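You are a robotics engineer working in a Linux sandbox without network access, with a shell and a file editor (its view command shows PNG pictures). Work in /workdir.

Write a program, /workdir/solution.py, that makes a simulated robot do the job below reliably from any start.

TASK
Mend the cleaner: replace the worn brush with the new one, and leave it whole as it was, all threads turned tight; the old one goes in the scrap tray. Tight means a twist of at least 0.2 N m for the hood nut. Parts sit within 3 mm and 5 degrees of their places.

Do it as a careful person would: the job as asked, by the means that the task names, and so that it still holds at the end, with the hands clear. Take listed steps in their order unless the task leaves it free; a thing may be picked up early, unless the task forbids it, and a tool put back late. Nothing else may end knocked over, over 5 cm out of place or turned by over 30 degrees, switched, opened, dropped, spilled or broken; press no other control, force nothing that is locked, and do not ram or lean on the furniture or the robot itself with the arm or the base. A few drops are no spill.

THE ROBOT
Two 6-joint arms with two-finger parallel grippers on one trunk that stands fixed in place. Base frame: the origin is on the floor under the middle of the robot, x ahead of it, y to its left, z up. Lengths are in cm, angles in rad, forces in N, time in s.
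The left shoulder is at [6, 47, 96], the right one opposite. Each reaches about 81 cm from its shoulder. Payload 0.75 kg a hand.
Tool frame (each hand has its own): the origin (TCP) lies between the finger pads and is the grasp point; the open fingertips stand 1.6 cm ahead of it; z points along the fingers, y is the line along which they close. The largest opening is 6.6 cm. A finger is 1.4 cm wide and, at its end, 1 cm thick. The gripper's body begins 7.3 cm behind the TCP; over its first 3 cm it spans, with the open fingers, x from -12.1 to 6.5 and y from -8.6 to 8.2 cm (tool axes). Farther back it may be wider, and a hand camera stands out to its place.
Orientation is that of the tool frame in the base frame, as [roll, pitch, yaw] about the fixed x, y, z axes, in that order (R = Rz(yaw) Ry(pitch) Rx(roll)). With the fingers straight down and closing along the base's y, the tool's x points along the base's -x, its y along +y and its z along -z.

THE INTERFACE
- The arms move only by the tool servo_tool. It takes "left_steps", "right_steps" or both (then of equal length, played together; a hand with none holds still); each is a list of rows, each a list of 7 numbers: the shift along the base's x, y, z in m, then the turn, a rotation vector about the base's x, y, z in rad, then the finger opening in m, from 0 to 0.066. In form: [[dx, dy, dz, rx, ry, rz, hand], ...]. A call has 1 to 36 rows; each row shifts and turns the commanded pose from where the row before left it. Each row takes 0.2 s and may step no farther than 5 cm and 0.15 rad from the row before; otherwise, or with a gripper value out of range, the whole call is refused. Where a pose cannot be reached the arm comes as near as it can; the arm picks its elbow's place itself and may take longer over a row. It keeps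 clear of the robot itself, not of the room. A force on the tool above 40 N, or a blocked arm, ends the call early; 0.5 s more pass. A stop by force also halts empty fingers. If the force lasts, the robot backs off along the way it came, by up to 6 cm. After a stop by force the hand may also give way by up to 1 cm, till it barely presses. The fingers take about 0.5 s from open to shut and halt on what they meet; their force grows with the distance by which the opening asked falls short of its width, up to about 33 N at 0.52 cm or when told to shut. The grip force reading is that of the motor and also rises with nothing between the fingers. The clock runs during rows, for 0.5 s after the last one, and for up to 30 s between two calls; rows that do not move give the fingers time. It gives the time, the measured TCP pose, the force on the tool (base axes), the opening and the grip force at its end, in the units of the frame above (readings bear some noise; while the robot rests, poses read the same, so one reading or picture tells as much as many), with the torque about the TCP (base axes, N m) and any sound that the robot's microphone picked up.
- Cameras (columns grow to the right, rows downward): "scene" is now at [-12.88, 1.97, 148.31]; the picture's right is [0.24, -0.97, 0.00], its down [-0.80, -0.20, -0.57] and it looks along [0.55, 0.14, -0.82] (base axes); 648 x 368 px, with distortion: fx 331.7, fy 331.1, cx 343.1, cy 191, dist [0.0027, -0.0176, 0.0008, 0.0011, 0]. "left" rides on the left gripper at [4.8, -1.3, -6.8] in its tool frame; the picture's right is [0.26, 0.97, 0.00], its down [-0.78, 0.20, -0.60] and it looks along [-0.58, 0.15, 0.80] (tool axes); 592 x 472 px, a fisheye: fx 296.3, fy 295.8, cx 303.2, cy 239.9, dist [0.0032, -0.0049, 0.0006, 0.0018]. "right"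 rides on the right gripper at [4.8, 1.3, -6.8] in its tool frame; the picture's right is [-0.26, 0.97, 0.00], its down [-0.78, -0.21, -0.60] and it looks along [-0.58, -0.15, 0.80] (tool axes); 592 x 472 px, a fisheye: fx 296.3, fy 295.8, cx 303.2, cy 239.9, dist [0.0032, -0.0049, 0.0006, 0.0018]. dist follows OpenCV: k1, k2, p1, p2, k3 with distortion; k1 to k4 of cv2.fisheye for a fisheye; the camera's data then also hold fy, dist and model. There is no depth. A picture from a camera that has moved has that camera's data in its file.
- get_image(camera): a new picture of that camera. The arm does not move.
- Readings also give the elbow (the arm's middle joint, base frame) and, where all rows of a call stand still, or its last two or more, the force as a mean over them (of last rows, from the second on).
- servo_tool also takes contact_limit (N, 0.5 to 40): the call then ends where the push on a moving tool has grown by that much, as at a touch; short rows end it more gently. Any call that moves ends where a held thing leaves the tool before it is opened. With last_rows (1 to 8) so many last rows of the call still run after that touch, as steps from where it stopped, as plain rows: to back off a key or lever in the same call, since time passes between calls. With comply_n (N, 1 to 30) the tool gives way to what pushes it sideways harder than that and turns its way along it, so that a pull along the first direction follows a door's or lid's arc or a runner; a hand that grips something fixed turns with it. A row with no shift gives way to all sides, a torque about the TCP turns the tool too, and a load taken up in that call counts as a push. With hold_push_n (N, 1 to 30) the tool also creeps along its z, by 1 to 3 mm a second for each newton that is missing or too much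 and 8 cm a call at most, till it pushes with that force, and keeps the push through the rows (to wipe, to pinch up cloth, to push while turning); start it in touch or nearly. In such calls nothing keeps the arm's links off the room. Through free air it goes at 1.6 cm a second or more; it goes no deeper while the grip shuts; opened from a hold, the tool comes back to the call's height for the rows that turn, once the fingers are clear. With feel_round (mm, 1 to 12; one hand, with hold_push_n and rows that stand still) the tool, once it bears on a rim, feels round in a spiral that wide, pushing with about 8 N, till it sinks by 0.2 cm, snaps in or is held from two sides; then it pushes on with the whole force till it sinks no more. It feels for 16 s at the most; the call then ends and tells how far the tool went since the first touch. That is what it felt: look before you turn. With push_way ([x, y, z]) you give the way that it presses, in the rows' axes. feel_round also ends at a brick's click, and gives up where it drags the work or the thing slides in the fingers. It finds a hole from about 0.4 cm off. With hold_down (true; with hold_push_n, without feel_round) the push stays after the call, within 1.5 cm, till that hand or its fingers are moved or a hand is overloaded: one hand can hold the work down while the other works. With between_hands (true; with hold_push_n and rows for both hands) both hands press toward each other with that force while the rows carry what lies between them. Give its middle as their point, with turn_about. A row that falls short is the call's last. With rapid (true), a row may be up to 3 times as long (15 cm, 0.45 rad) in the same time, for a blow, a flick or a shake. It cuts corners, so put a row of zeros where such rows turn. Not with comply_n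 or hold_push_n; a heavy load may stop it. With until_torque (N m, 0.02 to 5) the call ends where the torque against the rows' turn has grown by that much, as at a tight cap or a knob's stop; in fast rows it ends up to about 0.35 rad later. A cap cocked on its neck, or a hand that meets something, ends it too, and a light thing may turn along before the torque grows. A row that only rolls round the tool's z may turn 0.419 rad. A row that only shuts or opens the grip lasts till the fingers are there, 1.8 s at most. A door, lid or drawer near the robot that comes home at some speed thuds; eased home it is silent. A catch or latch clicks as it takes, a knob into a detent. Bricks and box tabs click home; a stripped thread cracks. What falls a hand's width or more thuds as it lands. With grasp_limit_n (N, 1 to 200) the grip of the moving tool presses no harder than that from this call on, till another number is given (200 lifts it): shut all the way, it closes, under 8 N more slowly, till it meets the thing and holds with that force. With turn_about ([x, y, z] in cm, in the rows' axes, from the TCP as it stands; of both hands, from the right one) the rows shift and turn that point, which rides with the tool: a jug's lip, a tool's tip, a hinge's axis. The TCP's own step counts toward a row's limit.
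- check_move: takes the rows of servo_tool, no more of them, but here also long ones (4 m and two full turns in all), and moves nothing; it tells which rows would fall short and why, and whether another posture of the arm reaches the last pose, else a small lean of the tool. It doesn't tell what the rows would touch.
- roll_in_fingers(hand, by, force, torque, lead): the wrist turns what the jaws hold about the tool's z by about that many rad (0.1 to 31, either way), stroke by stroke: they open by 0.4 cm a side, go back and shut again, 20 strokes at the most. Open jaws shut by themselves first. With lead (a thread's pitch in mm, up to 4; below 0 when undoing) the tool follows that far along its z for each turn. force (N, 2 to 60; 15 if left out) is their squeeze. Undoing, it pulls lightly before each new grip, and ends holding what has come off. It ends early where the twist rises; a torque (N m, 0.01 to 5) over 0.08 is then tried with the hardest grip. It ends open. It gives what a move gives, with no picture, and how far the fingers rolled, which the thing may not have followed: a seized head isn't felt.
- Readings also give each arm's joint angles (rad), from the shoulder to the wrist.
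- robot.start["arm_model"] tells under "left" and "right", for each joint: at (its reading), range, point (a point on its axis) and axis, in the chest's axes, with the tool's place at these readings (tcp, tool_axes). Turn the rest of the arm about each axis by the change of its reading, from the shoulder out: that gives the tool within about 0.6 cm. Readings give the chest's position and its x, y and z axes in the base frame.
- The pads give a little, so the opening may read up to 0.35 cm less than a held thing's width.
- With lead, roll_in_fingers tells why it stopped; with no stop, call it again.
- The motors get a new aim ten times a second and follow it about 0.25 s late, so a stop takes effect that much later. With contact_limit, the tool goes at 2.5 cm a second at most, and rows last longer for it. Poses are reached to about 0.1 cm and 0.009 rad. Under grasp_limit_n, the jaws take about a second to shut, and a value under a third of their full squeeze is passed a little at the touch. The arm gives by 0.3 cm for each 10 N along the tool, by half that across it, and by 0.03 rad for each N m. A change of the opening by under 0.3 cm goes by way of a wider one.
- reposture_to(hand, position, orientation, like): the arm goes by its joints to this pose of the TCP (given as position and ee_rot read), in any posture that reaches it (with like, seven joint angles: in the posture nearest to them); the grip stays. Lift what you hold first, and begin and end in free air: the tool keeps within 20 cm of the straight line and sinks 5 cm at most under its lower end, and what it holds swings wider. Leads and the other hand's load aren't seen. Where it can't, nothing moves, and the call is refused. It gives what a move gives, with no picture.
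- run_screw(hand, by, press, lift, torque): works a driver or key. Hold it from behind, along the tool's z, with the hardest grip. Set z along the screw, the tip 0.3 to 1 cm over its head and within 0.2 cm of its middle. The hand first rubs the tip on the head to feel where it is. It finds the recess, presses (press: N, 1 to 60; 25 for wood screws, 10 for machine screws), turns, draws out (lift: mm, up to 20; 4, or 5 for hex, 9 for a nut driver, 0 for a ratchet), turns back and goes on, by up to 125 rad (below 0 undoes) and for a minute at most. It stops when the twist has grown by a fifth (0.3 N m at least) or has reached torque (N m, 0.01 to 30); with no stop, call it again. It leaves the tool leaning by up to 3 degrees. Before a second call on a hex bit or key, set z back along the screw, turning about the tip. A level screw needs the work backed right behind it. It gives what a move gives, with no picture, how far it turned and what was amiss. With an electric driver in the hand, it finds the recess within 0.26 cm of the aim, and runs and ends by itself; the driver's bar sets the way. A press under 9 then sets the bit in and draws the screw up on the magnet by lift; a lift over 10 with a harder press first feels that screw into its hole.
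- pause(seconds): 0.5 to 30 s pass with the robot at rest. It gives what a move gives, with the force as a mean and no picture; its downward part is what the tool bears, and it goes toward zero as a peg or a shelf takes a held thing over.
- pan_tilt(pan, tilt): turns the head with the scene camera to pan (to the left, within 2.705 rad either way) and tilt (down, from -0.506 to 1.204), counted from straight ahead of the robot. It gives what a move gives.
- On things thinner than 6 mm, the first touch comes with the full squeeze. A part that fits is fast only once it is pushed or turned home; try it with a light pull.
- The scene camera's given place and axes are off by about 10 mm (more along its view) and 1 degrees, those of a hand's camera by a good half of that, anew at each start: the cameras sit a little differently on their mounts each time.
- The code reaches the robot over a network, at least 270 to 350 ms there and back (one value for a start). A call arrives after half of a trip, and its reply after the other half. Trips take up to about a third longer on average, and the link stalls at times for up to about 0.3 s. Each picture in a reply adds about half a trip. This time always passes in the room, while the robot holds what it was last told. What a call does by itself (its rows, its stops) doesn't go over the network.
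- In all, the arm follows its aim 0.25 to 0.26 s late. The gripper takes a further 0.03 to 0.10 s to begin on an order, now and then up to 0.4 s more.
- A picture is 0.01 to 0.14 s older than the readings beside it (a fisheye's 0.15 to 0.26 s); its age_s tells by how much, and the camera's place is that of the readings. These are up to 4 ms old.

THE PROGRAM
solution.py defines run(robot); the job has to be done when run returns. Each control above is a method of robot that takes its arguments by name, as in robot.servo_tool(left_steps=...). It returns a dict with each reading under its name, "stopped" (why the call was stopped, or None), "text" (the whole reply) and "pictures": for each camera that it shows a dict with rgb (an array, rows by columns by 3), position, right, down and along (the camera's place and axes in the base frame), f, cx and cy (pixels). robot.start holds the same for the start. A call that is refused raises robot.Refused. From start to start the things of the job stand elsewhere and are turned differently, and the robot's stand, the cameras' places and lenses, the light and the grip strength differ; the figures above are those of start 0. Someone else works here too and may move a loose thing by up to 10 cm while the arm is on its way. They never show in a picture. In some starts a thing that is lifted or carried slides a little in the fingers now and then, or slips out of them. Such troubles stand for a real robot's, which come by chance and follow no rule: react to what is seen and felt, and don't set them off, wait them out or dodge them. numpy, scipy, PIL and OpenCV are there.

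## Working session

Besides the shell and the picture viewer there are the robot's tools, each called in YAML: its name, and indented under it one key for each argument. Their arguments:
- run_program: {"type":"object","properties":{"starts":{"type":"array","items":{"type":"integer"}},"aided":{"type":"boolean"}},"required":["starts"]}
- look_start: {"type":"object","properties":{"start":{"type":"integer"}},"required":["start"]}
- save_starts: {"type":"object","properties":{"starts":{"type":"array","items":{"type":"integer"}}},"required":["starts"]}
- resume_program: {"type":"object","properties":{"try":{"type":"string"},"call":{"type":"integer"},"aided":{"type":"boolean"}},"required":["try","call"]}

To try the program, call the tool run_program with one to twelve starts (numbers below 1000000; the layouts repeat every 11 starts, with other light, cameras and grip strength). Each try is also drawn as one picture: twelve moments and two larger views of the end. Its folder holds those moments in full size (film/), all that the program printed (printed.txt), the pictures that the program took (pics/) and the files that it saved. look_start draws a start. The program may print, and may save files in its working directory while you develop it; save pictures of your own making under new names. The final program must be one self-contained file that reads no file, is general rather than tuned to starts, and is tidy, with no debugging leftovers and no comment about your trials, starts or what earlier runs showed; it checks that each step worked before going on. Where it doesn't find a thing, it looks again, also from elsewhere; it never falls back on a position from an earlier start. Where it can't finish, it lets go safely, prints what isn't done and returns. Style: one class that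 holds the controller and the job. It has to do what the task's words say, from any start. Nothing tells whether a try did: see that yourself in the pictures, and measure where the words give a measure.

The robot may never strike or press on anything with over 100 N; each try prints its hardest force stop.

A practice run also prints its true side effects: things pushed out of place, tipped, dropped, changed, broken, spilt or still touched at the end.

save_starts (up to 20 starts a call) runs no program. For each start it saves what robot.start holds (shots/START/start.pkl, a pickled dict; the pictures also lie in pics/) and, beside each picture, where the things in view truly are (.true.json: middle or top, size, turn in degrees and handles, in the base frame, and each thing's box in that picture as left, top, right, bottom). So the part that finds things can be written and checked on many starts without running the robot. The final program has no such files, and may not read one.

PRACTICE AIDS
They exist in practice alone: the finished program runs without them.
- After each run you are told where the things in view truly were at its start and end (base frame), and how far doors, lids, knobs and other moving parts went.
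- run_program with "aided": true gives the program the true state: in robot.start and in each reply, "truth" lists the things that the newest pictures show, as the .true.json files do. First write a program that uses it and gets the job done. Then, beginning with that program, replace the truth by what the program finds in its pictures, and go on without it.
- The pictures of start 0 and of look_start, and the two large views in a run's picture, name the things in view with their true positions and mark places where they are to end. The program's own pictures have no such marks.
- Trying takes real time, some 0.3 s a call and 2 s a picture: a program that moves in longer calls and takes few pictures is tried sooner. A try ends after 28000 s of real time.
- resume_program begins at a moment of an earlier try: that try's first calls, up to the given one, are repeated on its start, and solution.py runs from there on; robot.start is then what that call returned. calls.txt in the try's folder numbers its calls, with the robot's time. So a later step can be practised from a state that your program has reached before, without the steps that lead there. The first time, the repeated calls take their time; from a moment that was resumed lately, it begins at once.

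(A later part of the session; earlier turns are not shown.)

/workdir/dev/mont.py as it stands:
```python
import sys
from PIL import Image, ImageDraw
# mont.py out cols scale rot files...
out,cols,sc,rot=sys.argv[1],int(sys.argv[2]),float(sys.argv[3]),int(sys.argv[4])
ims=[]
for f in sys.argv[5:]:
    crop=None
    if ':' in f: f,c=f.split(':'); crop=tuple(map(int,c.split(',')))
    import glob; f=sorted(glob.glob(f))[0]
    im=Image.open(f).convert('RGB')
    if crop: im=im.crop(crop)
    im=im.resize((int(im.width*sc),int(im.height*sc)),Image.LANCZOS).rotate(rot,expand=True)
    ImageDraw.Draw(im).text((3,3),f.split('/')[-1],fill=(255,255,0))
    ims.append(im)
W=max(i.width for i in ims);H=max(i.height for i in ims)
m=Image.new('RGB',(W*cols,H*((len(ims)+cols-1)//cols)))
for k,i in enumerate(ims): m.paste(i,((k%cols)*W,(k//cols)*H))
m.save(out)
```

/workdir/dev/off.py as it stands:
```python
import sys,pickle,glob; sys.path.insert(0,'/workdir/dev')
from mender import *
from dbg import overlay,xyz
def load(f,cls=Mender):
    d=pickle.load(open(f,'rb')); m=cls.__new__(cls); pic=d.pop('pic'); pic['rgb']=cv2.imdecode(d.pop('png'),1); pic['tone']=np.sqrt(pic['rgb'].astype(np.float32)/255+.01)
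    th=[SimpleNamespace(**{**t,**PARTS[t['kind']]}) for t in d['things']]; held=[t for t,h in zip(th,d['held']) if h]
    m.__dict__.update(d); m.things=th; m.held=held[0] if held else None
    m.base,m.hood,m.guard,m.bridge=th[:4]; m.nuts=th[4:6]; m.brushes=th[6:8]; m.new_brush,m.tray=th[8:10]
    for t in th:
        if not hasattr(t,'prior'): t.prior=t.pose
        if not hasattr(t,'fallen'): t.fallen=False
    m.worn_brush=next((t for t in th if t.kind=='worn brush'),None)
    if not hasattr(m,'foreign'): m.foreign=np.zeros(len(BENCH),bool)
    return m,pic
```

run_program:
  starts: [139,140,141,142,143,144,145,146,147,148,149,159]
  aided: true

```text
start 139: the program ran to its end; ended at 946 s after 398 calls; force stops 0; side effects: none; picture: runs/030_start139/film.png
truly, at the start (base frame, cm): new brush middle [50.5, 28.9, 76.3], turned 52.0 degrees; brush hood middle [55.5, 15.2, 81.3], turned -135.0 degrees; splash guard middle [55.5, 15.2, 84.8], turned -135.0 degrees; hood nut middle [59.5, 19.2, 85.9], turned -135.0 degrees; hood nut middle [51.5, 11.3, 85.9], turned -135.0 degrees; scrap top [42.2, 9.4, 74.6], turned -134.0 degrees; scrap tray middle [42.2, 9.5, 75.5], turned -134.0 degrees
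truly, at the end (base frame, cm): fitted brush middle [56.7, 16.4, 80.7], turned -135.0 degrees; new brush middle [30.8, 9.9, 76.3], turned 55.0 degrees; bearing bridge middle [60.2, 37.8, 74.4], turned -135.0 degrees; brush hood middle [41.7, 22.3, 77.0], turned -135.0 degrees; splash guard middle [69.0, 29.4, 74.4], turned -134.0 degrees; hood nut middle [33.9, 5.8, 74.7], turned -34.0 degrees; hood nut middle [34.1, 14.0, 74.7], turned -71.0 degrees; worn brush middle [54.3, 14.0, 80.7], turned -135.0 degrees; scrap top [42.2, 9.4, 74.6], turned -134.0 degrees; hold-down bar middle [76.7, 36.4, 74.6], turned -46.0 degrees; hold-down bar middle [80.2, 40.0, 74.6], turned -45.0 degrees; scrap tray middle [42.2, 9.5, 75.5], turned -134.0 degrees; red-ended solar panel middle [82.9, 60.3, 75.5], turned 133.0 degrees; leaflet middle [80.1, -11.5, 87.3], turned -136.0 degrees; red-ended solar panel middle [87.6, 65.1, 75.5], turned 135.0 degrees
mishap the guard left the fingers
mishap the brush has moved
mishap the fingers missed the brush
scen ok brush 66
mishap a pose is out of the arm's reach
FAILED at step 6 error("OpenCV(4.12.0) /io/opencv/modules/imgproc/src/imgwarp.cpp:1703: error: (-215:Assertion failed) !_map1.empty() in function 'remap'\n")
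calls 398 t 945.8 real 1071 cpu 84

start 140: the program ran to its end; ended at 992 s after 442 calls; force stops 0; side effects: none; picture: runs/030_start140/film.png
truly, at the start (base frame, cm): new brush middle [38.0, 9.6, 76.3], turned -131.0 degrees; brush hood middle [52.0, 11.7, 81.3], turned -135.0 degrees; splash guard middle [52.0, 11.7, 84.8], turned -135.0 degrees; hood nut middle [55.9, 15.6, 85.9], turned -135.0 degrees; hood nut middle [48.0, 7.7, 85.9], turned -135.0 degrees; scrap top [52.9, -0.5, 74.4], turned 110.0 degrees; scrap tray middle [52.9, -0.5, 75.2], turned 110.0 degrees
truly, at the end (base frame, cm): fitted brush middle [53.2, 12.9, 80.7], turned -135.0 degrees; new brush middle [37.6, 10.2, 76.3], turned -131.0 degrees; bearing bridge middle [30.7, 10.5, 74.4], turned -135.0 degrees; brush hood middle [45.7, 19.5, 77.0], turned -135.0 degrees; splash guard middle [66.0, 25.3, 74.4], turned -129.0 degrees; hood nut middle [61.4, 24.9, 74.7], turned -72.0 degrees; hood nut middle [49.7, 30.7, 74.7], turned -136.0 degrees; worn brush middle [50.8, 10.5, 80.7], turned -135.0 degrees; scrap top [52.9, -0.5, 74.4], turned 110.0 degrees
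mishap the hood left the fingers
scen FAIL brush a pose is out of the arm's reach
mishap the brush left the fingers
scen ok nut 23
scen ok bridge 44
mishap the hand has no room at the guard
mishap the hand has no room at the guard
mishap the hand has no room at the guard
mishap the hand has no room at the guard
scen FAIL guard the hand has no room at the guard
calls 442 t 991.8 real 1145 cpu 76

start 141: the program ran to its end; ended at 972 s after 427 calls; force stops 0; side effects: none; picture: runs/030_start141/film.png
truly, at the start (base frame, cm): new brush middle [59.3, 38.0, 76.3], turned -85.0 degrees; brush hood middle [52.0, 18.7, 81.3], turned -135.0 degrees; splash guard middle [52.0, 18.7, 84.8], turned -135.0 degrees; hood nut middle [55.9, 22.7, 85.9], turned -135.0 degrees; hood nut middle [48.0, 14.8, 85.9], turned -135.0 degrees; scrap top [34.3, 11.0, 74.4], turned -135.0 degrees; scrap tray middle [34.3, 11.0, 75.2], turned -135.0 degrees
truly, at the end (base frame, cm): fitted brush middle [53.2, 20.0, 80.7], turned -135.0 degrees; new brush middle [57.2, 36.2, 76.3], turned -54.0 degrees; bearing bridge middle [30.2, 15.6, 74.4], turned -134.0 degrees; brush hood middle [44.9, 25.9, 77.0], turned -135.0 degrees; splash guard middle [53.2, 41.5, 74.4], turned -135.0 degrees; hood nut middle [61.8, 31.5, 74.7], turned -83.0 degrees; hood nut middle [53.4, 32.9, 74.7], turned -71.0 degrees; worn brush middle [50.8, 17.5, 80.7], turned -135.0 degrees; scrap top [34.6, 10.6, 74.4], turned -135.0 degrees
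scen ok brush 25
mishap the bridge has moved
scen FAIL bridge the hand didn't get to its place
mishap the bridge left the fingers
scen ok hood 22
scen ok nut 21
calls 427 t 971.7 real 1070 cpu 50

start 142: the program ran to its end; ended at 90 s after 69 calls; force stops 1, the hardest at 40 N; side effects: none; picture: runs/030_start142/film.png
truly, at the start (base frame, cm): new brush middle [56.3, 38.2, 76.3], turned 62.0 degrees; brush hood middle [55.5, 15.2, 81.3], turned -135.0 degrees; splash guard middle [55.5, 15.2, 84.8], turned -135.0 degrees; hood nut middle [59.5, 19.2, 85.9], turned -135.0 degrees; hood nut middle [51.5, 11.2, 85.9], turned -135.0 degrees; scrap top [44.3, 6.0, 74.6], turned -162.0 degrees; scrap tray middle [44.3, 6.0, 75.5], turned -162.0 degrees; leaflet middle [74.1, -4.8, 87.3], turned -144.0 degrees
truly, at the end (base frame, cm): new brush middle [56.3, 38.2, 76.3], turned 62.0 degrees; brush hood middle [55.5, 15.2, 81.3], turned -135.0 degrees; splash guard middle [55.5, 15.2, 84.8], turned -135.0 degrees; hood nut middle [59.5, 19.2, 85.9], turned -119.0 degrees; hood nut middle [51.5, 11.2, 85.9], turned -135.0 degrees; scrap top [44.3, 6.0, 74.6], turned -162.0 degrees
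mishap stopped in row 30 (left hand): the force on the tool passed its limit at 40 N (the readings are from after the stop); the commanded pose is now the measured one
mishap a pose is out of the arm's reach
mishap a pose is out of the arm's reach
mishap a pose is out of the arm's reach
FAILED at step 0 RuntimeError(RuntimeError("a pose is out of the arm's reach"))
calls 69 t 88.5 real 144 cpu 9

start 143: the program ran to its end; ended at 885 s after 376 calls; force stops 0; side effects: none; picture: runs/030_start143/film.png
truly, at the start (base frame, cm): new brush middle [52.4, 38.8, 76.3], turned 24.0 degrees; brush hood middle [52.0, 18.7, 81.3], turned -135.0 degrees; splash guard middle [52.0, 18.7, 84.8], turned -135.0 degrees; hood nut middle [55.9, 22.7, 85.9], turned -135.0 degrees; hood nut middle [48.0, 14.8, 85.9], turned -135.0 degrees; scrap top [34.3, 11.0, 74.4], turned -135.0 degrees; scrap tray middle [34.3, 11.0, 75.2], turned -135.0 degrees
truly, at the end (base frame, cm): fitted brush middle [53.2, 20.0, 80.7], turned -135.0 degrees; new brush middle [51.5, 36.4, 76.3], turned 68.0 degrees; bearing bridge middle [28.5, 17.9, 74.4], turned -135.0 degrees; brush hood middle [44.9, 25.8, 77.0], turned -135.0 degrees; splash guard middle [59.3, 35.6, 74.4], turned -135.0 degrees; hood nut middle [62.6, 46.9, 74.7], turned -90.0 degrees; hood nut middle [55.8, 40.5, 74.7], turned 31.0 degrees; worn brush middle [50.8, 17.5, 80.7], turned -135.0 degrees; scrap top [34.3, 11.0, 74.4], turned -135.0 degrees
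scen ok brush 22
mishap the nut has moved
scen ok nut 21
scen ok guard 36
calls 376 t 884.5 real 993 cpu 42

start 144: the program ran to its end; ended at 580 s after 263 calls; force stops 0; side effects: bu brush1 is still touched; picture: runs/030_start144/film.png
truly, at the start (base frame, cm): new brush middle [42.3, 15.6, 76.3], turned 53.0 degrees; brush hood middle [52.0, 11.7, 81.3], turned -135.0 degrees; splash guard middle [52.0, 11.7, 84.8], turned -135.0 degrees; hood nut middle [55.9, 15.6, 85.9], turned -135.0 degrees; hood nut middle [48.0, 7.7, 85.9], turned -135.0 degrees; scrap top [34.3, 3.9, 74.4], turned -135.0 degrees; scrap tray middle [34.3, 3.9, 75.2], turned -135.0 degrees
truly, at the end (base frame, cm): fitted brush middle [53.2, 12.9, 80.7], turned -135.0 degrees; new brush middle [28.7, 9.8, 82.5], turned 54.0 degrees; bearing bridge middle [35.1, 15.9, 74.4], turned -135.0 degrees; brush hood middle [48.4, 26.5, 77.0], turned -135.0 degrees; splash guard middle [61.5, 29.2, 74.4], turned -135.0 degrees; hood nut middle [60.6, 37.0, 74.7], turned -71.0 degrees; worn brush middle [50.8, 10.5, 80.7], turned -135.0 degrees; scrap top [34.3, 3.9, 74.4], turned -135.0 degrees; scrap tray middle [34.3, 3.9, 75.2], turned -135.0 degrees
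scen FAIL brush row 1 steps farther than a row can; nothing moved
mishap a pose is out of the arm's reach
mishap a pose is out of the arm's reach
mishap a pose is out of the arm's reach
mishap a pose is out of the arm's reach
FAILED at step 6 RuntimeError(RuntimeError("a pose is out of the arm's reach"))
calls 263 t 579.6 real 633 cpu 25

start 145: the program ran to its end; ended at 797 s after 361 calls; force stops 0; side effects: none; picture: runs/030_start145/film.png
truly, at the start (base frame, cm): new brush middle [65.5, 11.0, 76.3], turned -133.0 degrees; brush hood middle [52.0, 11.7, 81.3], turned -135.0 degrees; splash guard middle [52.0, 11.7, 84.8], turned -135.0 degrees; hood nut middle [55.9, 15.6, 85.9], turned -135.0 degrees; hood nut middle [48.0, 7.7, 85.9], turned -135.0 degrees; scrap top [42.9, -0.5, 74.6], turned 5.0 degrees; scrap tray middle [42.9, -0.6, 75.5], turned 5.0 degrees
truly, at the end (base frame, cm): fitted brush middle [53.2, 12.9, 80.7], turned -135.0 degrees; new brush middle [72.3, 3.9, 75.5], turned -127.0 degrees; bearing bridge middle [57.7, 30.0, 74.4], turned -135.0 degrees; brush hood middle [56.3, 37.2, 77.0], turned -135.0 degrees; splash guard middle [44.3, 19.4, 74.4], turned -135.0 degrees; hood nut middle [60.0, 25.0, 74.7], turned -69.0 degrees; hood nut middle [37.8, 10.2, 74.7], turned -37.0 degrees; worn brush middle [50.8, 10.5, 80.7], turned -135.0 degrees; scrap top [42.9, -0.5, 74.6], turned 5.0 degrees; scrap tray middle [42.9, -0.6, 75.5], turned 5.0 degrees
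scen ok guard 44
scen FAIL brush a pose is out of the arm's reach
mishap the brush left the fingers
scen ok nut 23
calls 361 t 796.5 real 910 cpu 39

start 146: the program ran to its end; ended at 862 s after 379 calls; force stops 0; side effects: bu brush1 is still touched; picture: runs/030_start146/film.png
truly, at the start (base frame, cm): new brush middle [48.3, 27.8, 76.3], turned -99.0 degrees; brush hood middle [52.0, 18.7, 81.3], turned -135.0 degrees; splash guard middle [52.0, 18.7, 84.8], turned -135.0 degrees; hood nut middle [55.9, 22.7, 85.9], turned -135.0 degrees; hood nut middle [48.0, 14.8, 85.9], turned -135.0 degrees; scrap top [41.5, 9.4, 74.8], turned 154.0 degrees; scrap tray middle [41.5, 9.3, 75.6], turned 154.0 degrees; leaflet middle [71.0, -2.0, 87.3], turned -118.0 degrees
truly, at the end (base frame, cm): fitted brush middle [53.2, 20.0, 80.7], turned -135.0 degrees; new brush middle [29.9, 11.1, 81.2], turned -93.0 degrees; bearing bridge middle [62.1, 35.5, 74.4], turned -135.0 degrees; brush hood middle [39.3, 21.5, 77.0], turned -135.0 degrees; splash guard middle [55.0, 37.1, 74.4], turned -135.0 degrees; hood nut middle [31.6, 13.9, 74.7], turned -90.0 degrees; hood nut middle [44.1, 32.0, 74.7], turned -166.0 degrees; worn brush middle [50.8, 17.5, 80.7], turned -135.0 degrees; scrap top [41.5, 9.4, 74.8], turned 154.0 degrees; scrap tray middle [41.5, 9.3, 75.6], turned 154.0 degrees; leaflet middle [71.0, -2.0, 87.3], turned -118.0 degrees
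scen ok guard 64
scen ok nut 21
scen FAIL brush row 1 steps farther than a row can; nothing moved
mishap a pose is out of the arm's reach
mishap a pose is out of the arm's reach
mishap a pose is out of the arm's reach
mishap a pose is out of the arm's reach
FAILED at step 6 RuntimeError(RuntimeError("a pose is out of the arm's reach"))
calls 379 t 861.9 real 955 cpu 45

start 147: the program ran to its end; ended at 1061 s after 443 calls; force stops 0; side effects: none; picture: runs/030_start147/film.png
truly, at the start (base frame, cm): new brush middle [41.1, 14.0, 76.3], turned 1.0 degrees; brush hood middle [52.0, 11.7, 81.3], turned -135.0 degrees; splash guard middle [52.0, 11.7, 84.8], turned -135.0 degrees; hood nut middle [55.9, 15.6, 85.9], turned -135.0 degrees; hood nut middle [48.0, 7.7, 85.9], turned -135.0 degrees; scrap top [34.3, 3.9, 74.4], turned -135.0 degrees; scrap tray middle [34.3, 3.9, 75.2], turned -135.0 degrees
truly, at the end (base frame, cm): fitted brush middle [53.2, 12.9, 80.7], turned -135.0 degrees; new brush middle [41.5, 14.7, 76.3], turned 173.0 degrees; bearing bridge middle [33.3, 14.7, 74.4], turned 45.0 degrees; brush hood middle [47.7, 24.4, 77.0], turned -135.0 degrees; splash guard middle [56.4, 38.5, 74.4], turned 44.0 degrees; hood nut middle [59.9, 34.7, 74.7], turned -60.0 degrees; hood nut middle [57.0, 30.6, 74.7], turned 18.0 degrees; worn brush middle [50.8, 10.5, 80.7], turned -135.0 degrees; scrap top [35.6, 2.7, 74.4], turned -134.0 degrees; scrap tray middle [35.6, 2.7, 75.2], turned -134.0 degrees
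mishap the bridge left the fingers
scen ok brush 21
scen ok nut 21
scen ok bridge 42
scen ok guard 26
calls 443 t 1060.6 real 1145 cpu 51

start 148: the program ran to its end; ended at 1336 s after 562 calls; force stops 0; side effects: bu hood is still touched; picture: runs/030_start148/film.png
truly, at the start (base frame, cm): new brush middle [54.9, 27.6, 76.3], turned 62.0 degrees; brush hood middle [52.0, 11.7, 81.3], turned -135.0 degrees; splash guard middle [52.0, 11.7, 84.8], turned -135.0 degrees; hood nut middle [55.9, 15.6, 85.9], turned -135.0 degrees; hood nut middle [48.0, 7.7, 85.9], turned -135.0 degrees; scrap top [34.3, 3.9, 74.4], turned -135.0 degrees; scrap tray middle [34.3, 3.9, 75.2], turned -135.0 degrees
truly, at the end (base frame, cm): fitted brush middle [53.2, 12.9, 80.7], turned -135.0 degrees; new brush middle [54.9, 27.6, 76.3], turned 62.0 degrees; bearing bridge middle [44.2, 19.6, 74.4], turned -135.0 degrees; brush hood middle [30.9, 45.0, 109.0], turned 178.0 degrees; splash guard middle [54.1, 35.0, 74.4], turned -135.0 degrees; hood nut middle [64.1, 36.4, 74.7], turned 57.0 degrees; hood nut middle [60.4, 32.6, 74.7], turned -73.0 degrees; worn brush middle [50.8, 10.5, 80.7], turned -135.0 degrees; scrap top [34.3, 3.9, 74.4], turned -135.0 degrees; scrap tray middle [34.3, 3.9, 75.2], turned -135.0 degrees
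mishap the bridge has moved
scen ok bridge 54
scen FAIL hood a pose is out of the arm's reach
mishap the hood left the fingers
mishap stopped in row 11 (left hand): the arm was blocked; the commanded pose is now the measured one
mishap the brush wasn't found
mishap the brush wasn't found
scen FAIL brush the brush wasn't found
mishap the nut wasn't found
mishap the nut wasn't found
mishap the nut wasn't found
mishap the nut wasn't found
scen FAIL nut the nut wasn't found
calls 562 t 1335.5 real 1779 cpu 161

start 149: the program ran to its end; ended at 674 s after 300 calls; force stops 0; side effects: bu brush1 is still touched; picture: runs/030_start149/film.png
truly, at the start (base frame, cm): new brush middle [53.6, 38.5, 76.3], turned 60.0 degrees; brush hood middle [48.4, 22.3, 81.3], turned -135.0 degrees; splash guard middle [48.4, 22.3, 84.8], turned -135.0 degrees; hood nut middle [52.4, 26.2, 85.9], turned -135.0 degrees; hood nut middle [44.5, 18.3, 85.9], turned -135.0 degrees; scrap top [30.8, 14.5, 74.4], turned -135.0 degrees; scrap tray middle [30.8, 14.5, 75.2], turned -135.0 degrees; leaflet middle [64.3, 4.1, 87.3], turned -125.0 degrees
truly, at the end (base frame, cm): fitted brush middle [49.7, 23.5, 80.7], turned -135.0 degrees; new brush middle [27.3, 23.2, 81.4], turned 61.0 degrees; bearing bridge middle [63.6, 41.4, 74.4], turned -45.0 degrees; brush hood middle [41.5, 29.3, 77.0], turned -135.0 degrees; splash guard middle [52.2, 45.6, 74.4], turned -135.0 degrees; hood nut middle [29.6, 25.7, 74.7], turned -89.0 degrees; hood nut middle [58.5, 34.9, 74.7], turned -59.0 degrees; worn brush middle [47.2, 21.1, 80.7], turned -135.0 degrees; scrap top [30.8, 14.5, 74.4], turned -135.0 degrees; scrap tray middle [30.8, 14.5, 75.2], turned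 -135.0 degrees; leaflet middle [64.3, 4.1, 87.3], turned -125.0 degrees
scen ok nut 21
scen FAIL brush the hand didn't get to its place
mishap row 1 steps farther than a row can; nothing moved
mishap row 1 steps farther than a row can; nothing moved
mishap row 1 steps farther than a row can; nothing moved
mishap row 1 steps farther than a row can; nothing moved
FAILED at step 6 RuntimeError(Refused('row 1 steps farther than a row can; nothing moved'))
calls 300 t 672.3 real 741 cpu 37

start 159: the program ran to its end; ended at 889 s after 367 calls; force stops 1, the hardest at 40 N; side effects: none; picture: runs/030_start159/film.png
truly, at the start (base frame, cm): new brush middle [54.9, 27.6, 76.3], turned 62.0 degrees; brush hood middle [52.0, 11.7, 81.3], turned -135.0 degrees; splash guard middle [52.0, 11.7, 84.8], turned -135.0 degrees; hood nut middle [55.9, 15.6, 85.9], turned -135.0 degrees; hood nut middle [48.0, 7.7, 85.9], turned -135.0 degrees; scrap top [34.3, 3.9, 74.4], turned -135.0 degrees; scrap tray middle [34.3, 3.9, 75.2], turned -135.0 degrees
truly, at the end (base frame, cm): fitted brush middle [53.2, 12.9, 80.7], turned -135.0 degrees; bearing bridge middle [38.8, 19.3, 74.4], turned -135.0 degrees; brush hood middle [68.7, 25.7, 77.0], turned -44.0 degrees; splash guard middle [53.5, 34.4, 74.4], turned -135.0 degrees; hood nut middle [64.1, 36.2, 74.7], turned 62.0 degrees; hood nut middle [60.5, 32.7, 74.7], turned -69.0 degrees; worn brush middle [50.8, 10.5, 80.7], turned -135.0 degrees; scrap top [34.5, 3.8, 74.4], turned -133.0 degrees; scrap tray middle [34.5, 3.8, 75.2], turned -133.0 degrees
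scen ok nut 21
scen FAIL brush stopped in row 6 (left hand): the force on the tool passed its limit at 40 N (the readings are from after the stop) (hand on the robot's body); the commanded pose is now the measured one
mishap the brush left the fingers
mishap the bridge has moved
scen ok bridge 21
calls 367 t 888.5 real 1040 cpu 70
```

```bash
cd /workdir/runs; ../dev/sl 030_start142 0 69 190 | head -90; python3 ../dev/mont.py /tmp/m.png 3 0.66 0 $(ls 030_start142/ov/*.jpg | head -9)
```

```text
[0 0.0] == step 0
[1 0.0] TRUE brush hood [(0.0, -0.0, 7.3, 0.0, 0)]
[1 0.0] TRUE splash guard [(0.0, -0.0, 10.8, 0.0, 0)]
[1 0.0] TRUE hood nut [(5.66, -0.0, 11.9, 0.0, 0), (-5.66, -0.0, 11.9, 0.0, 0)]
[1 0.0] TRUE scrap tray [(-14.42, 1.41, 1.5, -27.0, 3)]
[2 1.8] TRUE new brush [(16.83, 15.7, 2.3, -163.0, 0)]
[2 3.5] > calibrate_camera
[3 4.7] fingers 5.0 () 4.99 0.0 [30.32 45.07 111.5 179.97 0.84]
[5 6.4] fingers 3.5 () 3.5 0.0 [30.25 45.08 111.55 179.97 0.84]
[7 8.3] fingers 2.0 () 2.03 0.0 [30.22 45.12 111.49 179.99 0.95]
[9 10.3] fingers 6.6 () 6.51 0.0 [30.22 45.12 111.49 179.99 0.95]
[10 10.3] mount [4.82 -1.34 -5.84] [-0.5527, -0.4224, 1.2564]
[10 10.3] > sight_cleaner_from_head
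[11 10.3] search 4 [84.66 19.75 57.84 45.84 0. ] 0.6s
[11 10.3] fitc m=0.59 [-68.67 54.35 92.07]
[11 10.3] stand True [73.55 16.79 57.49 46.07 0. ]
[11 10.3] > sight_cleaner_from_hand
[12 19.9] move 27 [-5.17 3.57 22.44 -177.87 29.94] err [3.37 0.77 0.96] F [15.2 -0.4 6.6] gap 6.51
[13 19.9] search 0 None 0.0s
[13 19.9] stand False [73.55 16.79 57.49 46.07 0. ]
[15 23.3] > sight_cleaner_from_head
[16 23.3] search 4 [89.03 19.68 54.72 45.84 0. ] 0.6s
[16 23.3] fitc m=0.58 [-70.28 56.62 93.11]
[16 23.3] stand True [75.56 16.69 56.45 45.59 0. ]
[16 23.3] > sight_cleaner_from_hand
[17 23.3] !! servo_tool stopped in row 30 (left hand): the force on the tool passed its limit at 40 N (the readings are from after the stop); the commanded pose is now the measured one []
[17 23.3] TRUE hood nut [(5.66, -0.0, 11.9, 16.0, 0), (-5.66, -0.0, 11.9, 0.0, 0)]
[17 33.3] move 29 [-5.22 3.67 22.37 -148.59 35.72] err [0.38 -0.12 6.78] F [22.1 -11.5 1.9] gap 6.51
[17 33.3] MISHAP stopped in row 30 (left hand): the force on the tool passed its limit at 40 N (the readings are from after the stop); the commanded pose is now the measured one
[19 35.6] fingers 6.6 () 6.51 0.0 [-4.99 3.57 29.06 -147.59 37.78]
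[21 39.4] > calibrate_camera
[22 40.4] fingers 5.0 () 5.03 0.0 [-11.48 52.15 55.04 134.48 0.78]
[24 42.1] fingers 3.5 () 3.51 0.0 [-11.5 52.16 55.04 134.48 0.84]
[26 44.0] fingers 2.0 () 2.04 0.1 [-11.5 52.16 55.04 134.48 0.84]
[28 46.0] fingers 6.6 () 6.61 0.1 [-11.51 52.24 54.99 134.44 1.07]
[29 46.0] mount [4.78 -1.34 -5.76] [-0.5538, -0.4216, 1.256]
[29 46.0] > sight_cleaner_from_head
[30 46.0] search 4 [88.98 19.85 54.94 45.84 0. ] 0.5s
[30 46.0] fitc m=0.60 [-71.02 56.93 93.8 ]
[30 46.0] stand True [76.33 16.79 55.76 45.46 0. ]
[30 46.0] > sight_cleaner_from_hand
[30 46.0] MISHAP a pose is out of the arm's reach
[32 50.6] fingers 6.6 () 6.61 0.0 [-13.88 51.76 55.4 134.03 1.87]
[34 53.7] > calibrate_camera
[35 55.0] fingers 5.0 () 4.98 0.3 [-12.34 52.82 55.51 134.57 1.35]
[37 56.8] fingers 3.5 () 3.5 0.0 [-12.34 52.82 55.51 134.57 1.35]
[39 58.7] fingers 2.0 () 2.02 0.0 [-12.35 52.83 55.59 134.57 1.18]
[41 60.8] fingers 6.6 () 6.6 0.1 [-12.35 52.83 55.59 134.57 1.18]
[42 60.8] mount [4.81 -1.35 -5.8 ] [-0.5546, -0.4221, 1.2562]
[42 60.8] > sight_cleaner_from_head
[43 60.8] search 4 [89.36 19.95 54.49 45.84 0. ] 0.6s
[43 60.8] fitc m=0.58 [-71.52 56.72 94.02]
[43 60.8] stand True [76.58 16.81 55.54 45.15 0. ]
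[43 60.8] > sight_cleaner_from_hand
[43 60.8] MISHAP a pose is out of the arm's reach
[45 65.6] fingers 6.6 () 6.6 0.0 [-14.7 51.95 55.57 134.36 1.82]
[47 67.8] > calibrate_camera
[48 69.1] fingers 5.0 () 4.99 0.1 [-12.92 53.04 55.9 134.87 1.07]
[50 71.0] fingers 3.5 () 3.48 0.0 [-12.9 53.01 55.9 134.76 1.07]
[52 72.8] fingers 2.0 () 1.99 0.1 [-12.88 52.99 55.96 134.76 0.95]
[54 74.8] fingers 6.6 () 6.59 0.1 [-12.9 53.02 55.96 134.76 1.07]
[55 74.8] mount [4.82 -1.35 -5.8 ] [-0.5559, -0.422, 1.256]
[55 74.8] > sight_cleaner_from_head
[56 74.8] search 4 [88.96 19.81 54.9 45.84 0. ] 0.5s
[56 74.8] fitc m=0.58 [-70.56 56.89 93.49]
[56 74.8] stand True [75.95 16.75 56.07 45.62 0. ]
[56 74.8] > sight_cleaner_from_hand
[56 74.8] MISHAP a pose is out of the arm's reach
[58 79.5] fingers 6.6 () 6.59 0.1 [-13.65 51.92 55.13 133.78 1.77]
[60 81.7] > calibrate_camera
[61 83.0] fingers 5.0 () 4.99 0.1 [-12.04 52.71 55.45 134.17 0.9 ]
[63 84.6] fingers 3.5 () 3.47 0.1 [-12.04 52.71 55.45 134.17 0.9 ]
[65 86.5] fingers 2.0 () 2.01 0.1 [-12.02 52.69 55.51 134.17 0.78]
[67 88.5] fingers 6.6 () 6.58 0.2 [-12. 52.66 55.46 134.17 0.9 ]
[68 88.5] mount [4.82 -1.35 -5.81] [-0.5549, -0.422, 1.2562]
[68 88.5] > sight_cleaner_from_head
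[69 88.5] search 4 [89.47 20.05 54.57 45.84 0. ] 0.5s
[69 88.5] fitc m=0.55 [-72.19 57.53 94.81]
[69 88.5] stand True [77.59 17.09 54.75 45.38 0. ]
[69 88.5] > sight_cleaner_from_hand
[69 88.5] Traceback (most recent call last):
```

View /tmp/m.png

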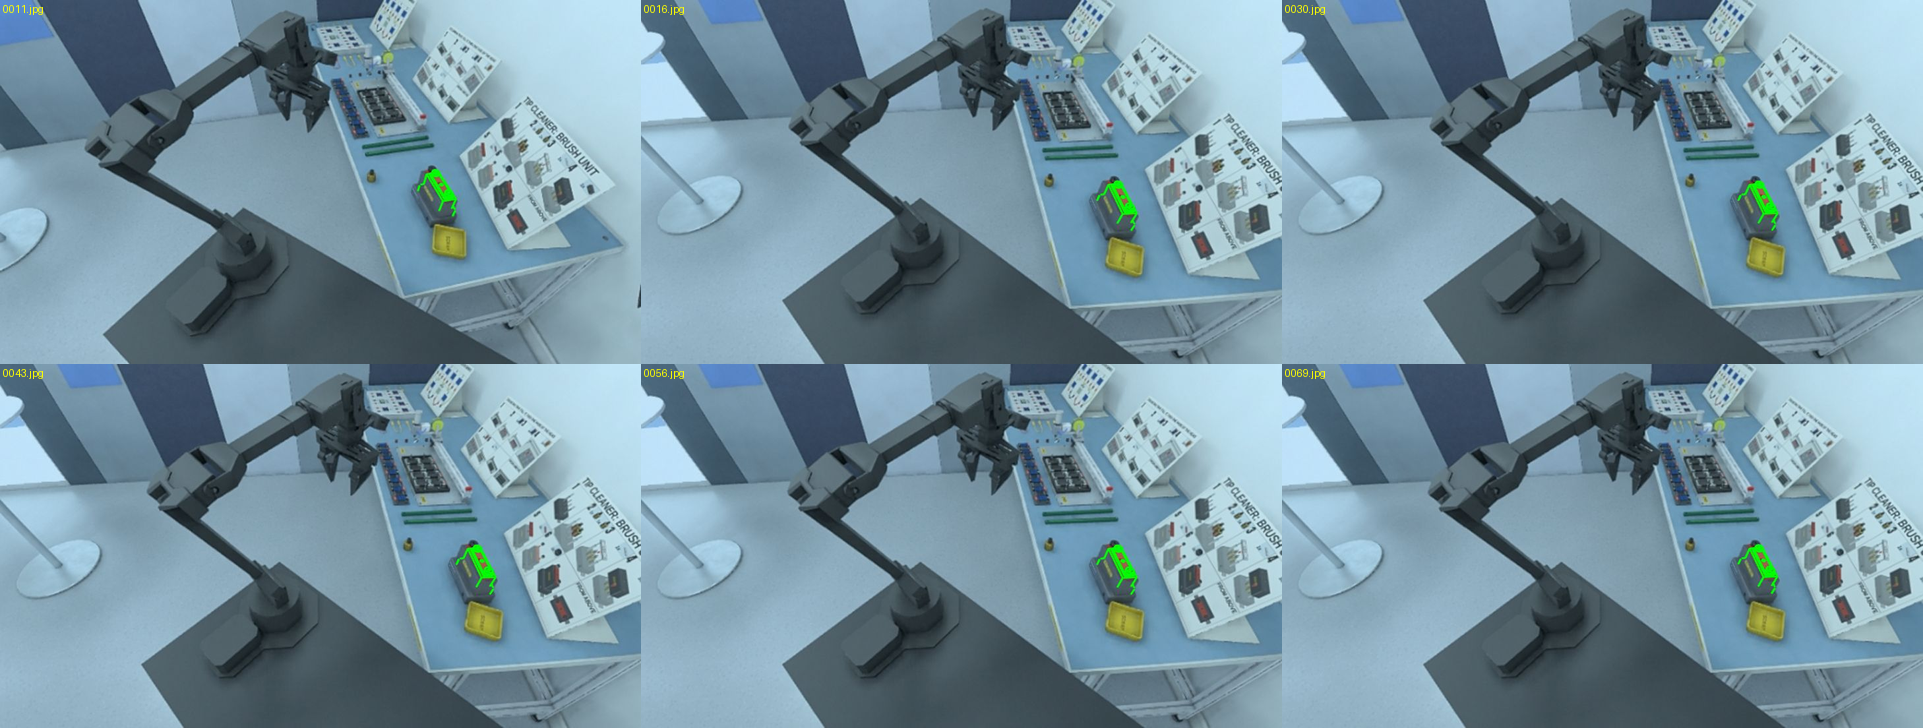

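save_starts:
  starts: [200,201,202,203,204,205,206,207,208,209,210,211,212,213,214,215,216,217,218,219]

```text
shots/200: start.pkl, pics/000_scene.true.json, pics/000_right.true.json, pics/000_left.true.json
shots/201: start.pkl, pics/000_scene.true.json, pics/000_right.true.json, pics/000_left.true.json
shots/202: start.pkl, pics/000_scene.true.json, pics/000_right.true.json, pics/000_left.true.json
shots/203: start.pkl, pics/000_scene.true.json, pics/000_right.true.json, pics/000_left.true.json
shots/204: start.pkl, pics/000_scene.true.json, pics/000_right.true.json, pics/000_left.true.json
shots/205: start.pkl, pics/000_scene.true.json, pics/000_right.true.json, pics/000_left.true.json
shots/206: start.pkl, pics/000_scene.true.json, pics/000_right.true.json, pics/000_left.true.json
shots/207: start.pkl, pics/000_scene.true.json, pics/000_right.true.json, pics/000_left.true.json
shots/208: start.pkl, pics/000_scene.true.json, pics/000_right.true.json, pics/000_left.true.json
shots/209: start.pkl, pics/000_scene.true.json, pics/000_right.true.json, pics/000_left.true.json
shots/210: start.pkl, pics/000_scene.true.json, pics/000_right.true.json, pics/000_left.true.json
shots/211: start.pkl, pics/000_scene.true.json, pics/000_right.true.json, pics/000_left.true.json
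shots/212: start.pkl, pics/000_scene.true.json, pics/000_right.true.json, pics/000_left.true.json
shots/213: start.pkl, pics/000_scene.true.json, pics/000_right.true.json, pics/000_left.true.json
shots/214: start.pkl, pics/000_scene.true.json, pics/000_right.true.json, pics/000_left.true.json
shots/215: start.pkl, pics/000_scene.true.json, pics/000_right.true.json, pics/000_left.true.json
shots/216: start.pkl, pics/000_scene.true.json, pics/000_right.true.json, pics/000_left.true.json
shots/217: start.pkl, pics/000_scene.true.json, pics/000_right.true.json, pics/000_left.true.json
shots/218: start.pkl, pics/000_scene.true.json, pics/000_right.true.json, pics/000_left.true.json
shots/219: start.pkl, pics/000_scene.true.json, pics/000_right.true.json, pics/000_left.true.json
```

```bash
cd /workdir; ls shots | tr '\n' ' '; ls shots/0 shots/0/pics; cat dev/t_first.py
```

```text
0 1 10 2 200 201 202 203 204 205 206 207 208 209 210 211 212 213 214 215 216 217 218 219 3 4 5 6 7 8 9 shots/0:
pics
start.pkl

shots/0/pics:
000_left.json
000_left.png
000_left.true.json
000_right.json
000_right.png
000_right.true.json
000_scene.json
000_scene.png
000_scene.true.json
import sys,re,os,time; os.environ['OMP_NUM_THREADS']='1'
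from off import *
class M(Mender):
    def swing(s,g):
        if s.done: raise StopIteration
        s.done=1
    def take_picture(s,c='left'): return s.pic
    def fit(s,*a,**k):
        r=super().fit(*a,**k); s.ms.append(round(float(r[1]),2)); return r
for run in sorted(glob.glob('/workdir/runs/02[45]_*')):
    m,pic=load(run+'/ov/0013.pkl',M); m.pic=pic; m.done=0; m.ms=[]; t=time.time()
    try: r=m.sight_cleaner_from_hand()
    except StopIteration: r=None
    print(run[-12:],r,m.ms,xyz(m.hand),'%.1fs'%(time.time()-t))
```

save_starts:
  starts: [220,221,222,223,224,225,226,227,228,229,230,231,232,233,234,235,236,237,238,239]

```text
shots/220: start.pkl, pics/000_scene.true.json, pics/000_right.true.json, pics/000_left.true.json
shots/221: start.pkl, pics/000_scene.true.json, pics/000_right.true.json, pics/000_left.true.json
shots/222: start.pkl, pics/000_scene.true.json, pics/000_right.true.json, pics/000_left.true.json
shots/223: start.pkl, pics/000_scene.true.json, pics/000_right.true.json, pics/000_left.true.json
shots/224: start.pkl, pics/000_scene.true.json, pics/000_right.true.json, pics/000_left.true.json
shots/225: start.pkl, pics/000_scene.true.json, pics/000_right.true.json, pics/000_left.true.json
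shots/226: start.pkl, pics/000_scene.true.json, pics/000_right.true.json, pics/000_left.true.json
shots/227: start.pkl, pics/000_scene.true.json, pics/000_right.true.json, pics/000_left.true.json
shots/228: start.pkl, pics/000_scene.true.json, pics/000_right.true.json, pics/000_left.true.json
shots/229: start.pkl, pics/000_scene.true.json, pics/000_right.true.json, pics/000_left.true.json
shots/230: start.pkl, pics/000_scene.true.json, pics/000_right.true.json, pics/000_left.true.json
shots/231: start.pkl, pics/000_scene.true.json, pics/000_right.true.json, pics/000_left.true.json
shots/232: start.pkl, pics/000_scene.true.json, pics/000_right.true.json, pics/000_left.true.json
shots/233: start.pkl, pics/000_scene.true.json, pics/000_right.true.json, pics/000_left.true.json
shots/234: start.pkl, pics/000_scene.true.json, pics/000_right.true.json, pics/000_left.true.json
shots/235: start.pkl, pics/000_scene.true.json, pics/000_right.true.json, pics/000_left.true.json
shots/236: start.pkl, pics/000_scene.true.json, pics/000_right.true.json, pics/000_left.true.json
shots/237: start.pkl, pics/000_scene.true.json, pics/000_right.true.json, pics/000_left.true.json
shots/238: start.pkl, pics/000_scene.true.json, pics/000_right.true.json, pics/000_left.true.json
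shots/239: start.pkl, pics/000_scene.true.json, pics/000_right.true.json, pics/000_left.true.json
```

save_starts:
  starts: [240,241,242,243,244,245,246,247,248,249,250,251,252,253,254,255,256,257,258,259]

```text
shots/240: start.pkl, pics/000_scene.true.json, pics/000_right.true.json, pics/000_left.true.json
shots/241: start.pkl, pics/000_scene.true.json, pics/000_right.true.json, pics/000_left.true.json
shots/242: start.pkl, pics/000_scene.true.json, pics/000_right.true.json, pics/000_left.true.json
shots/243: start.pkl, pics/000_scene.true.json, pics/000_right.true.json, pics/000_left.true.json
shots/244: start.pkl, pics/000_scene.true.json, pics/000_right.true.json, pics/000_left.true.json
shots/245: start.pkl, pics/000_scene.true.json, pics/000_right.true.json, pics/000_left.true.json
shots/246: start.pkl, pics/000_scene.true.json, pics/000_right.true.json, pics/000_left.true.json
shots/247: start.pkl, pics/000_scene.true.json, pics/000_right.true.json, pics/000_left.true.json
shots/248: start.pkl, pics/000_scene.true.json, pics/000_right.true.json, pics/000_left.true.json
shots/249: start.pkl, pics/000_scene.true.json, pics/000_right.true.json, pics/000_left.true.json
shots/250: start.pkl, pics/000_scene.true.json, pics/000_right.true.json, pics/000_left.true.json
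shots/251: start.pkl, pics/000_scene.true.json, pics/000_right.true.json, pics/000_left.true.json
shots/252: start.pkl, pics/000_scene.true.json, pics/000_right.true.json, pics/000_left.true.json
shots/253: start.pkl, pics/000_scene.true.json, pics/000_right.true.json, pics/000_left.true.json
shots/254: start.pkl, pics/000_scene.true.json, pics/000_right.true.json, pics/000_left.true.json
shots/255: start.pkl, pics/000_scene.true.json, pics/000_right.true.json, pics/000_left.true.json
shots/256: start.pkl, pics/000_scene.true.json, pics/000_right.true.json, pics/000_left.true.json
shots/257: start.pkl, pics/000_scene.true.json, pics/000_right.true.json, pics/000_left.true.json
shots/258: start.pkl, pics/000_scene.true.json, pics/000_right.true.json, pics/000_left.true.json
shots/259: start.pkl, pics/000_scene.true.json, pics/000_right.true.json, pics/000_left.true.json
```

save_starts:
  starts: [260,261,262,263,264,265,266,267,268,269,270,271,272,273,274,275,276,277,278,279]

```text
shots/260: start.pkl, pics/000_scene.true.json, pics/000_right.true.json, pics/000_left.true.json
shots/261: start.pkl, pics/000_scene.true.json, pics/000_right.true.json, pics/000_left.true.json
shots/262: start.pkl, pics/000_scene.true.json, pics/000_right.true.json, pics/000_left.true.json
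shots/263: start.pkl, pics/000_scene.true.json, pics/000_right.true.json, pics/000_left.true.json
shots/264: start.pkl, pics/000_scene.true.json, pics/000_right.true.json, pics/000_left.true.json
shots/265: start.pkl, pics/000_scene.true.json, pics/000_right.true.json, pics/000_left.true.json
shots/266: start.pkl, pics/000_scene.true.json, pics/000_right.true.json, pics/000_left.true.json
shots/267: start.pkl, pics/000_scene.true.json, pics/000_right.true.json, pics/000_left.true.json
shots/268: start.pkl, pics/000_scene.true.json, pics/000_right.true.json, pics/000_left.true.json
shots/269: start.pkl, pics/000_scene.true.json, pics/000_right.true.json, pics/000_left.true.json
shots/270: start.pkl, pics/000_scene.true.json, pics/000_right.true.json, pics/000_left.true.json
shots/271: start.pkl, pics/000_scene.true.json, pics/000_right.true.json, pics/000_left.true.json
shots/272: start.pkl, pics/000_scene.true.json, pics/000_right.true.json, pics/000_left.true.json
shots/273: start.pkl, pics/000_scene.true.json, pics/000_right.true.json, pics/000_left.true.json
shots/274: start.pkl, pics/000_scene.true.json, pics/000_right.true.json, pics/000_left.true.json
shots/275: start.pkl, pics/000_scene.true.json, pics/000_right.true.json, pics/000_left.true.json
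shots/276: start.pkl, pics/000_scene.true.json, pics/000_right.true.json, pics/000_left.true.json
shots/277: start.pkl, pics/000_scene.true.json, pics/000_right.true.json, pics/000_left.true.json
shots/278: start.pkl, pics/000_scene.true.json, pics/000_right.true.json, pics/000_left.true.json
shots/279: start.pkl, pics/000_scene.true.json, pics/000_right.true.json, pics/000_left.true.json
```

save_starts:
  starts: [280,281,282,283,284,285,286,287,288,289,290,291,292,293,294,295,296,297,298,142]

```text
shots/280: start.pkl, pics/000_scene.true.json, pics/000_right.true.json, pics/000_left.true.json
shots/281: start.pkl, pics/000_scene.true.json, pics/000_right.true.json, pics/000_left.true.json
shots/282: start.pkl, pics/000_scene.true.json, pics/000_right.true.json, pics/000_left.true.json
shots/283: start.pkl, pics/000_scene.true.json, pics/000_right.true.json, pics/000_left.true.json
shots/284: start.pkl, pics/000_scene.true.json, pics/000_right.true.json, pics/000_left.true.json
shots/285: start.pkl, pics/000_scene.true.json, pics/000_right.true.json, pics/000_left.true.json
shots/286: start.pkl, pics/000_scene.true.json, pics/000_right.true.json, pics/000_left.true.json
shots/287: start.pkl, pics/000_scene.true.json, pics/000_right.true.json, pics/000_left.true.json
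shots/288: start.pkl, pics/000_scene.true.json, pics/000_right.true.json, pics/000_left.true.json
shots/289: start.pkl, pics/000_scene.true.json, pics/000_right.true.json, pics/000_left.true.json
shots/290: start.pkl, pics/000_scene.true.json, pics/000_right.true.json, pics/000_left.true.json
shots/291: start.pkl, pics/000_scene.true.json, pics/000_right.true.json, pics/000_left.true.json
shots/292: start.pkl, pics/000_scene.true.json, pics/000_right.true.json, pics/000_left.true.json
shots/293: start.pkl, pics/000_scene.true.json, pics/000_right.true.json, pics/000_left.true.json
shots/294: start.pkl, pics/000_scene.true.json, pics/000_right.true.json, pics/000_left.true.json
shots/295: start.pkl, pics/000_scene.true.json, pics/000_right.true.json, pics/000_left.true.json
shots/296: start.pkl, pics/000_scene.true.json, pics/000_right.true.json, pics/000_left.true.json
shots/297: start.pkl, pics/000_scene.true.json, pics/000_right.true.json, pics/000_left.true.json
shots/298: start.pkl, pics/000_scene.true.json, pics/000_right.true.json, pics/000_left.true.json
shots/142: start.pkl, pics/000_scene.true.json, pics/000_right.true.json, pics/000_left.true.json
```

```bash
cd /workdir; python3 - <<'EOF'
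import glob,cv2,numpy as np
for cam in ('scene','left'):
    fs=sorted(glob.glob(f'shots/[12]??/pics/000_{cam}.png'))
    ims=[]
    for f in fs:
        im=cv2.imread(f); im=cv2.resize(im[:, 130:] if cam=='scene' else im,(180,128 if cam=='scene' else 140),interpolation=cv2.INTER_AREA); cv2.putText(im,f.split('/')[1],(2,12),0,.4,(0,0,255)); ims.append(im)
    cv2.imwrite(f'/tmp/{cam}.png',np.vstack([np.hstack(ims[i:i+10]) for i in range(0,100,10)]))
EOF
```

```text
(no output)
```

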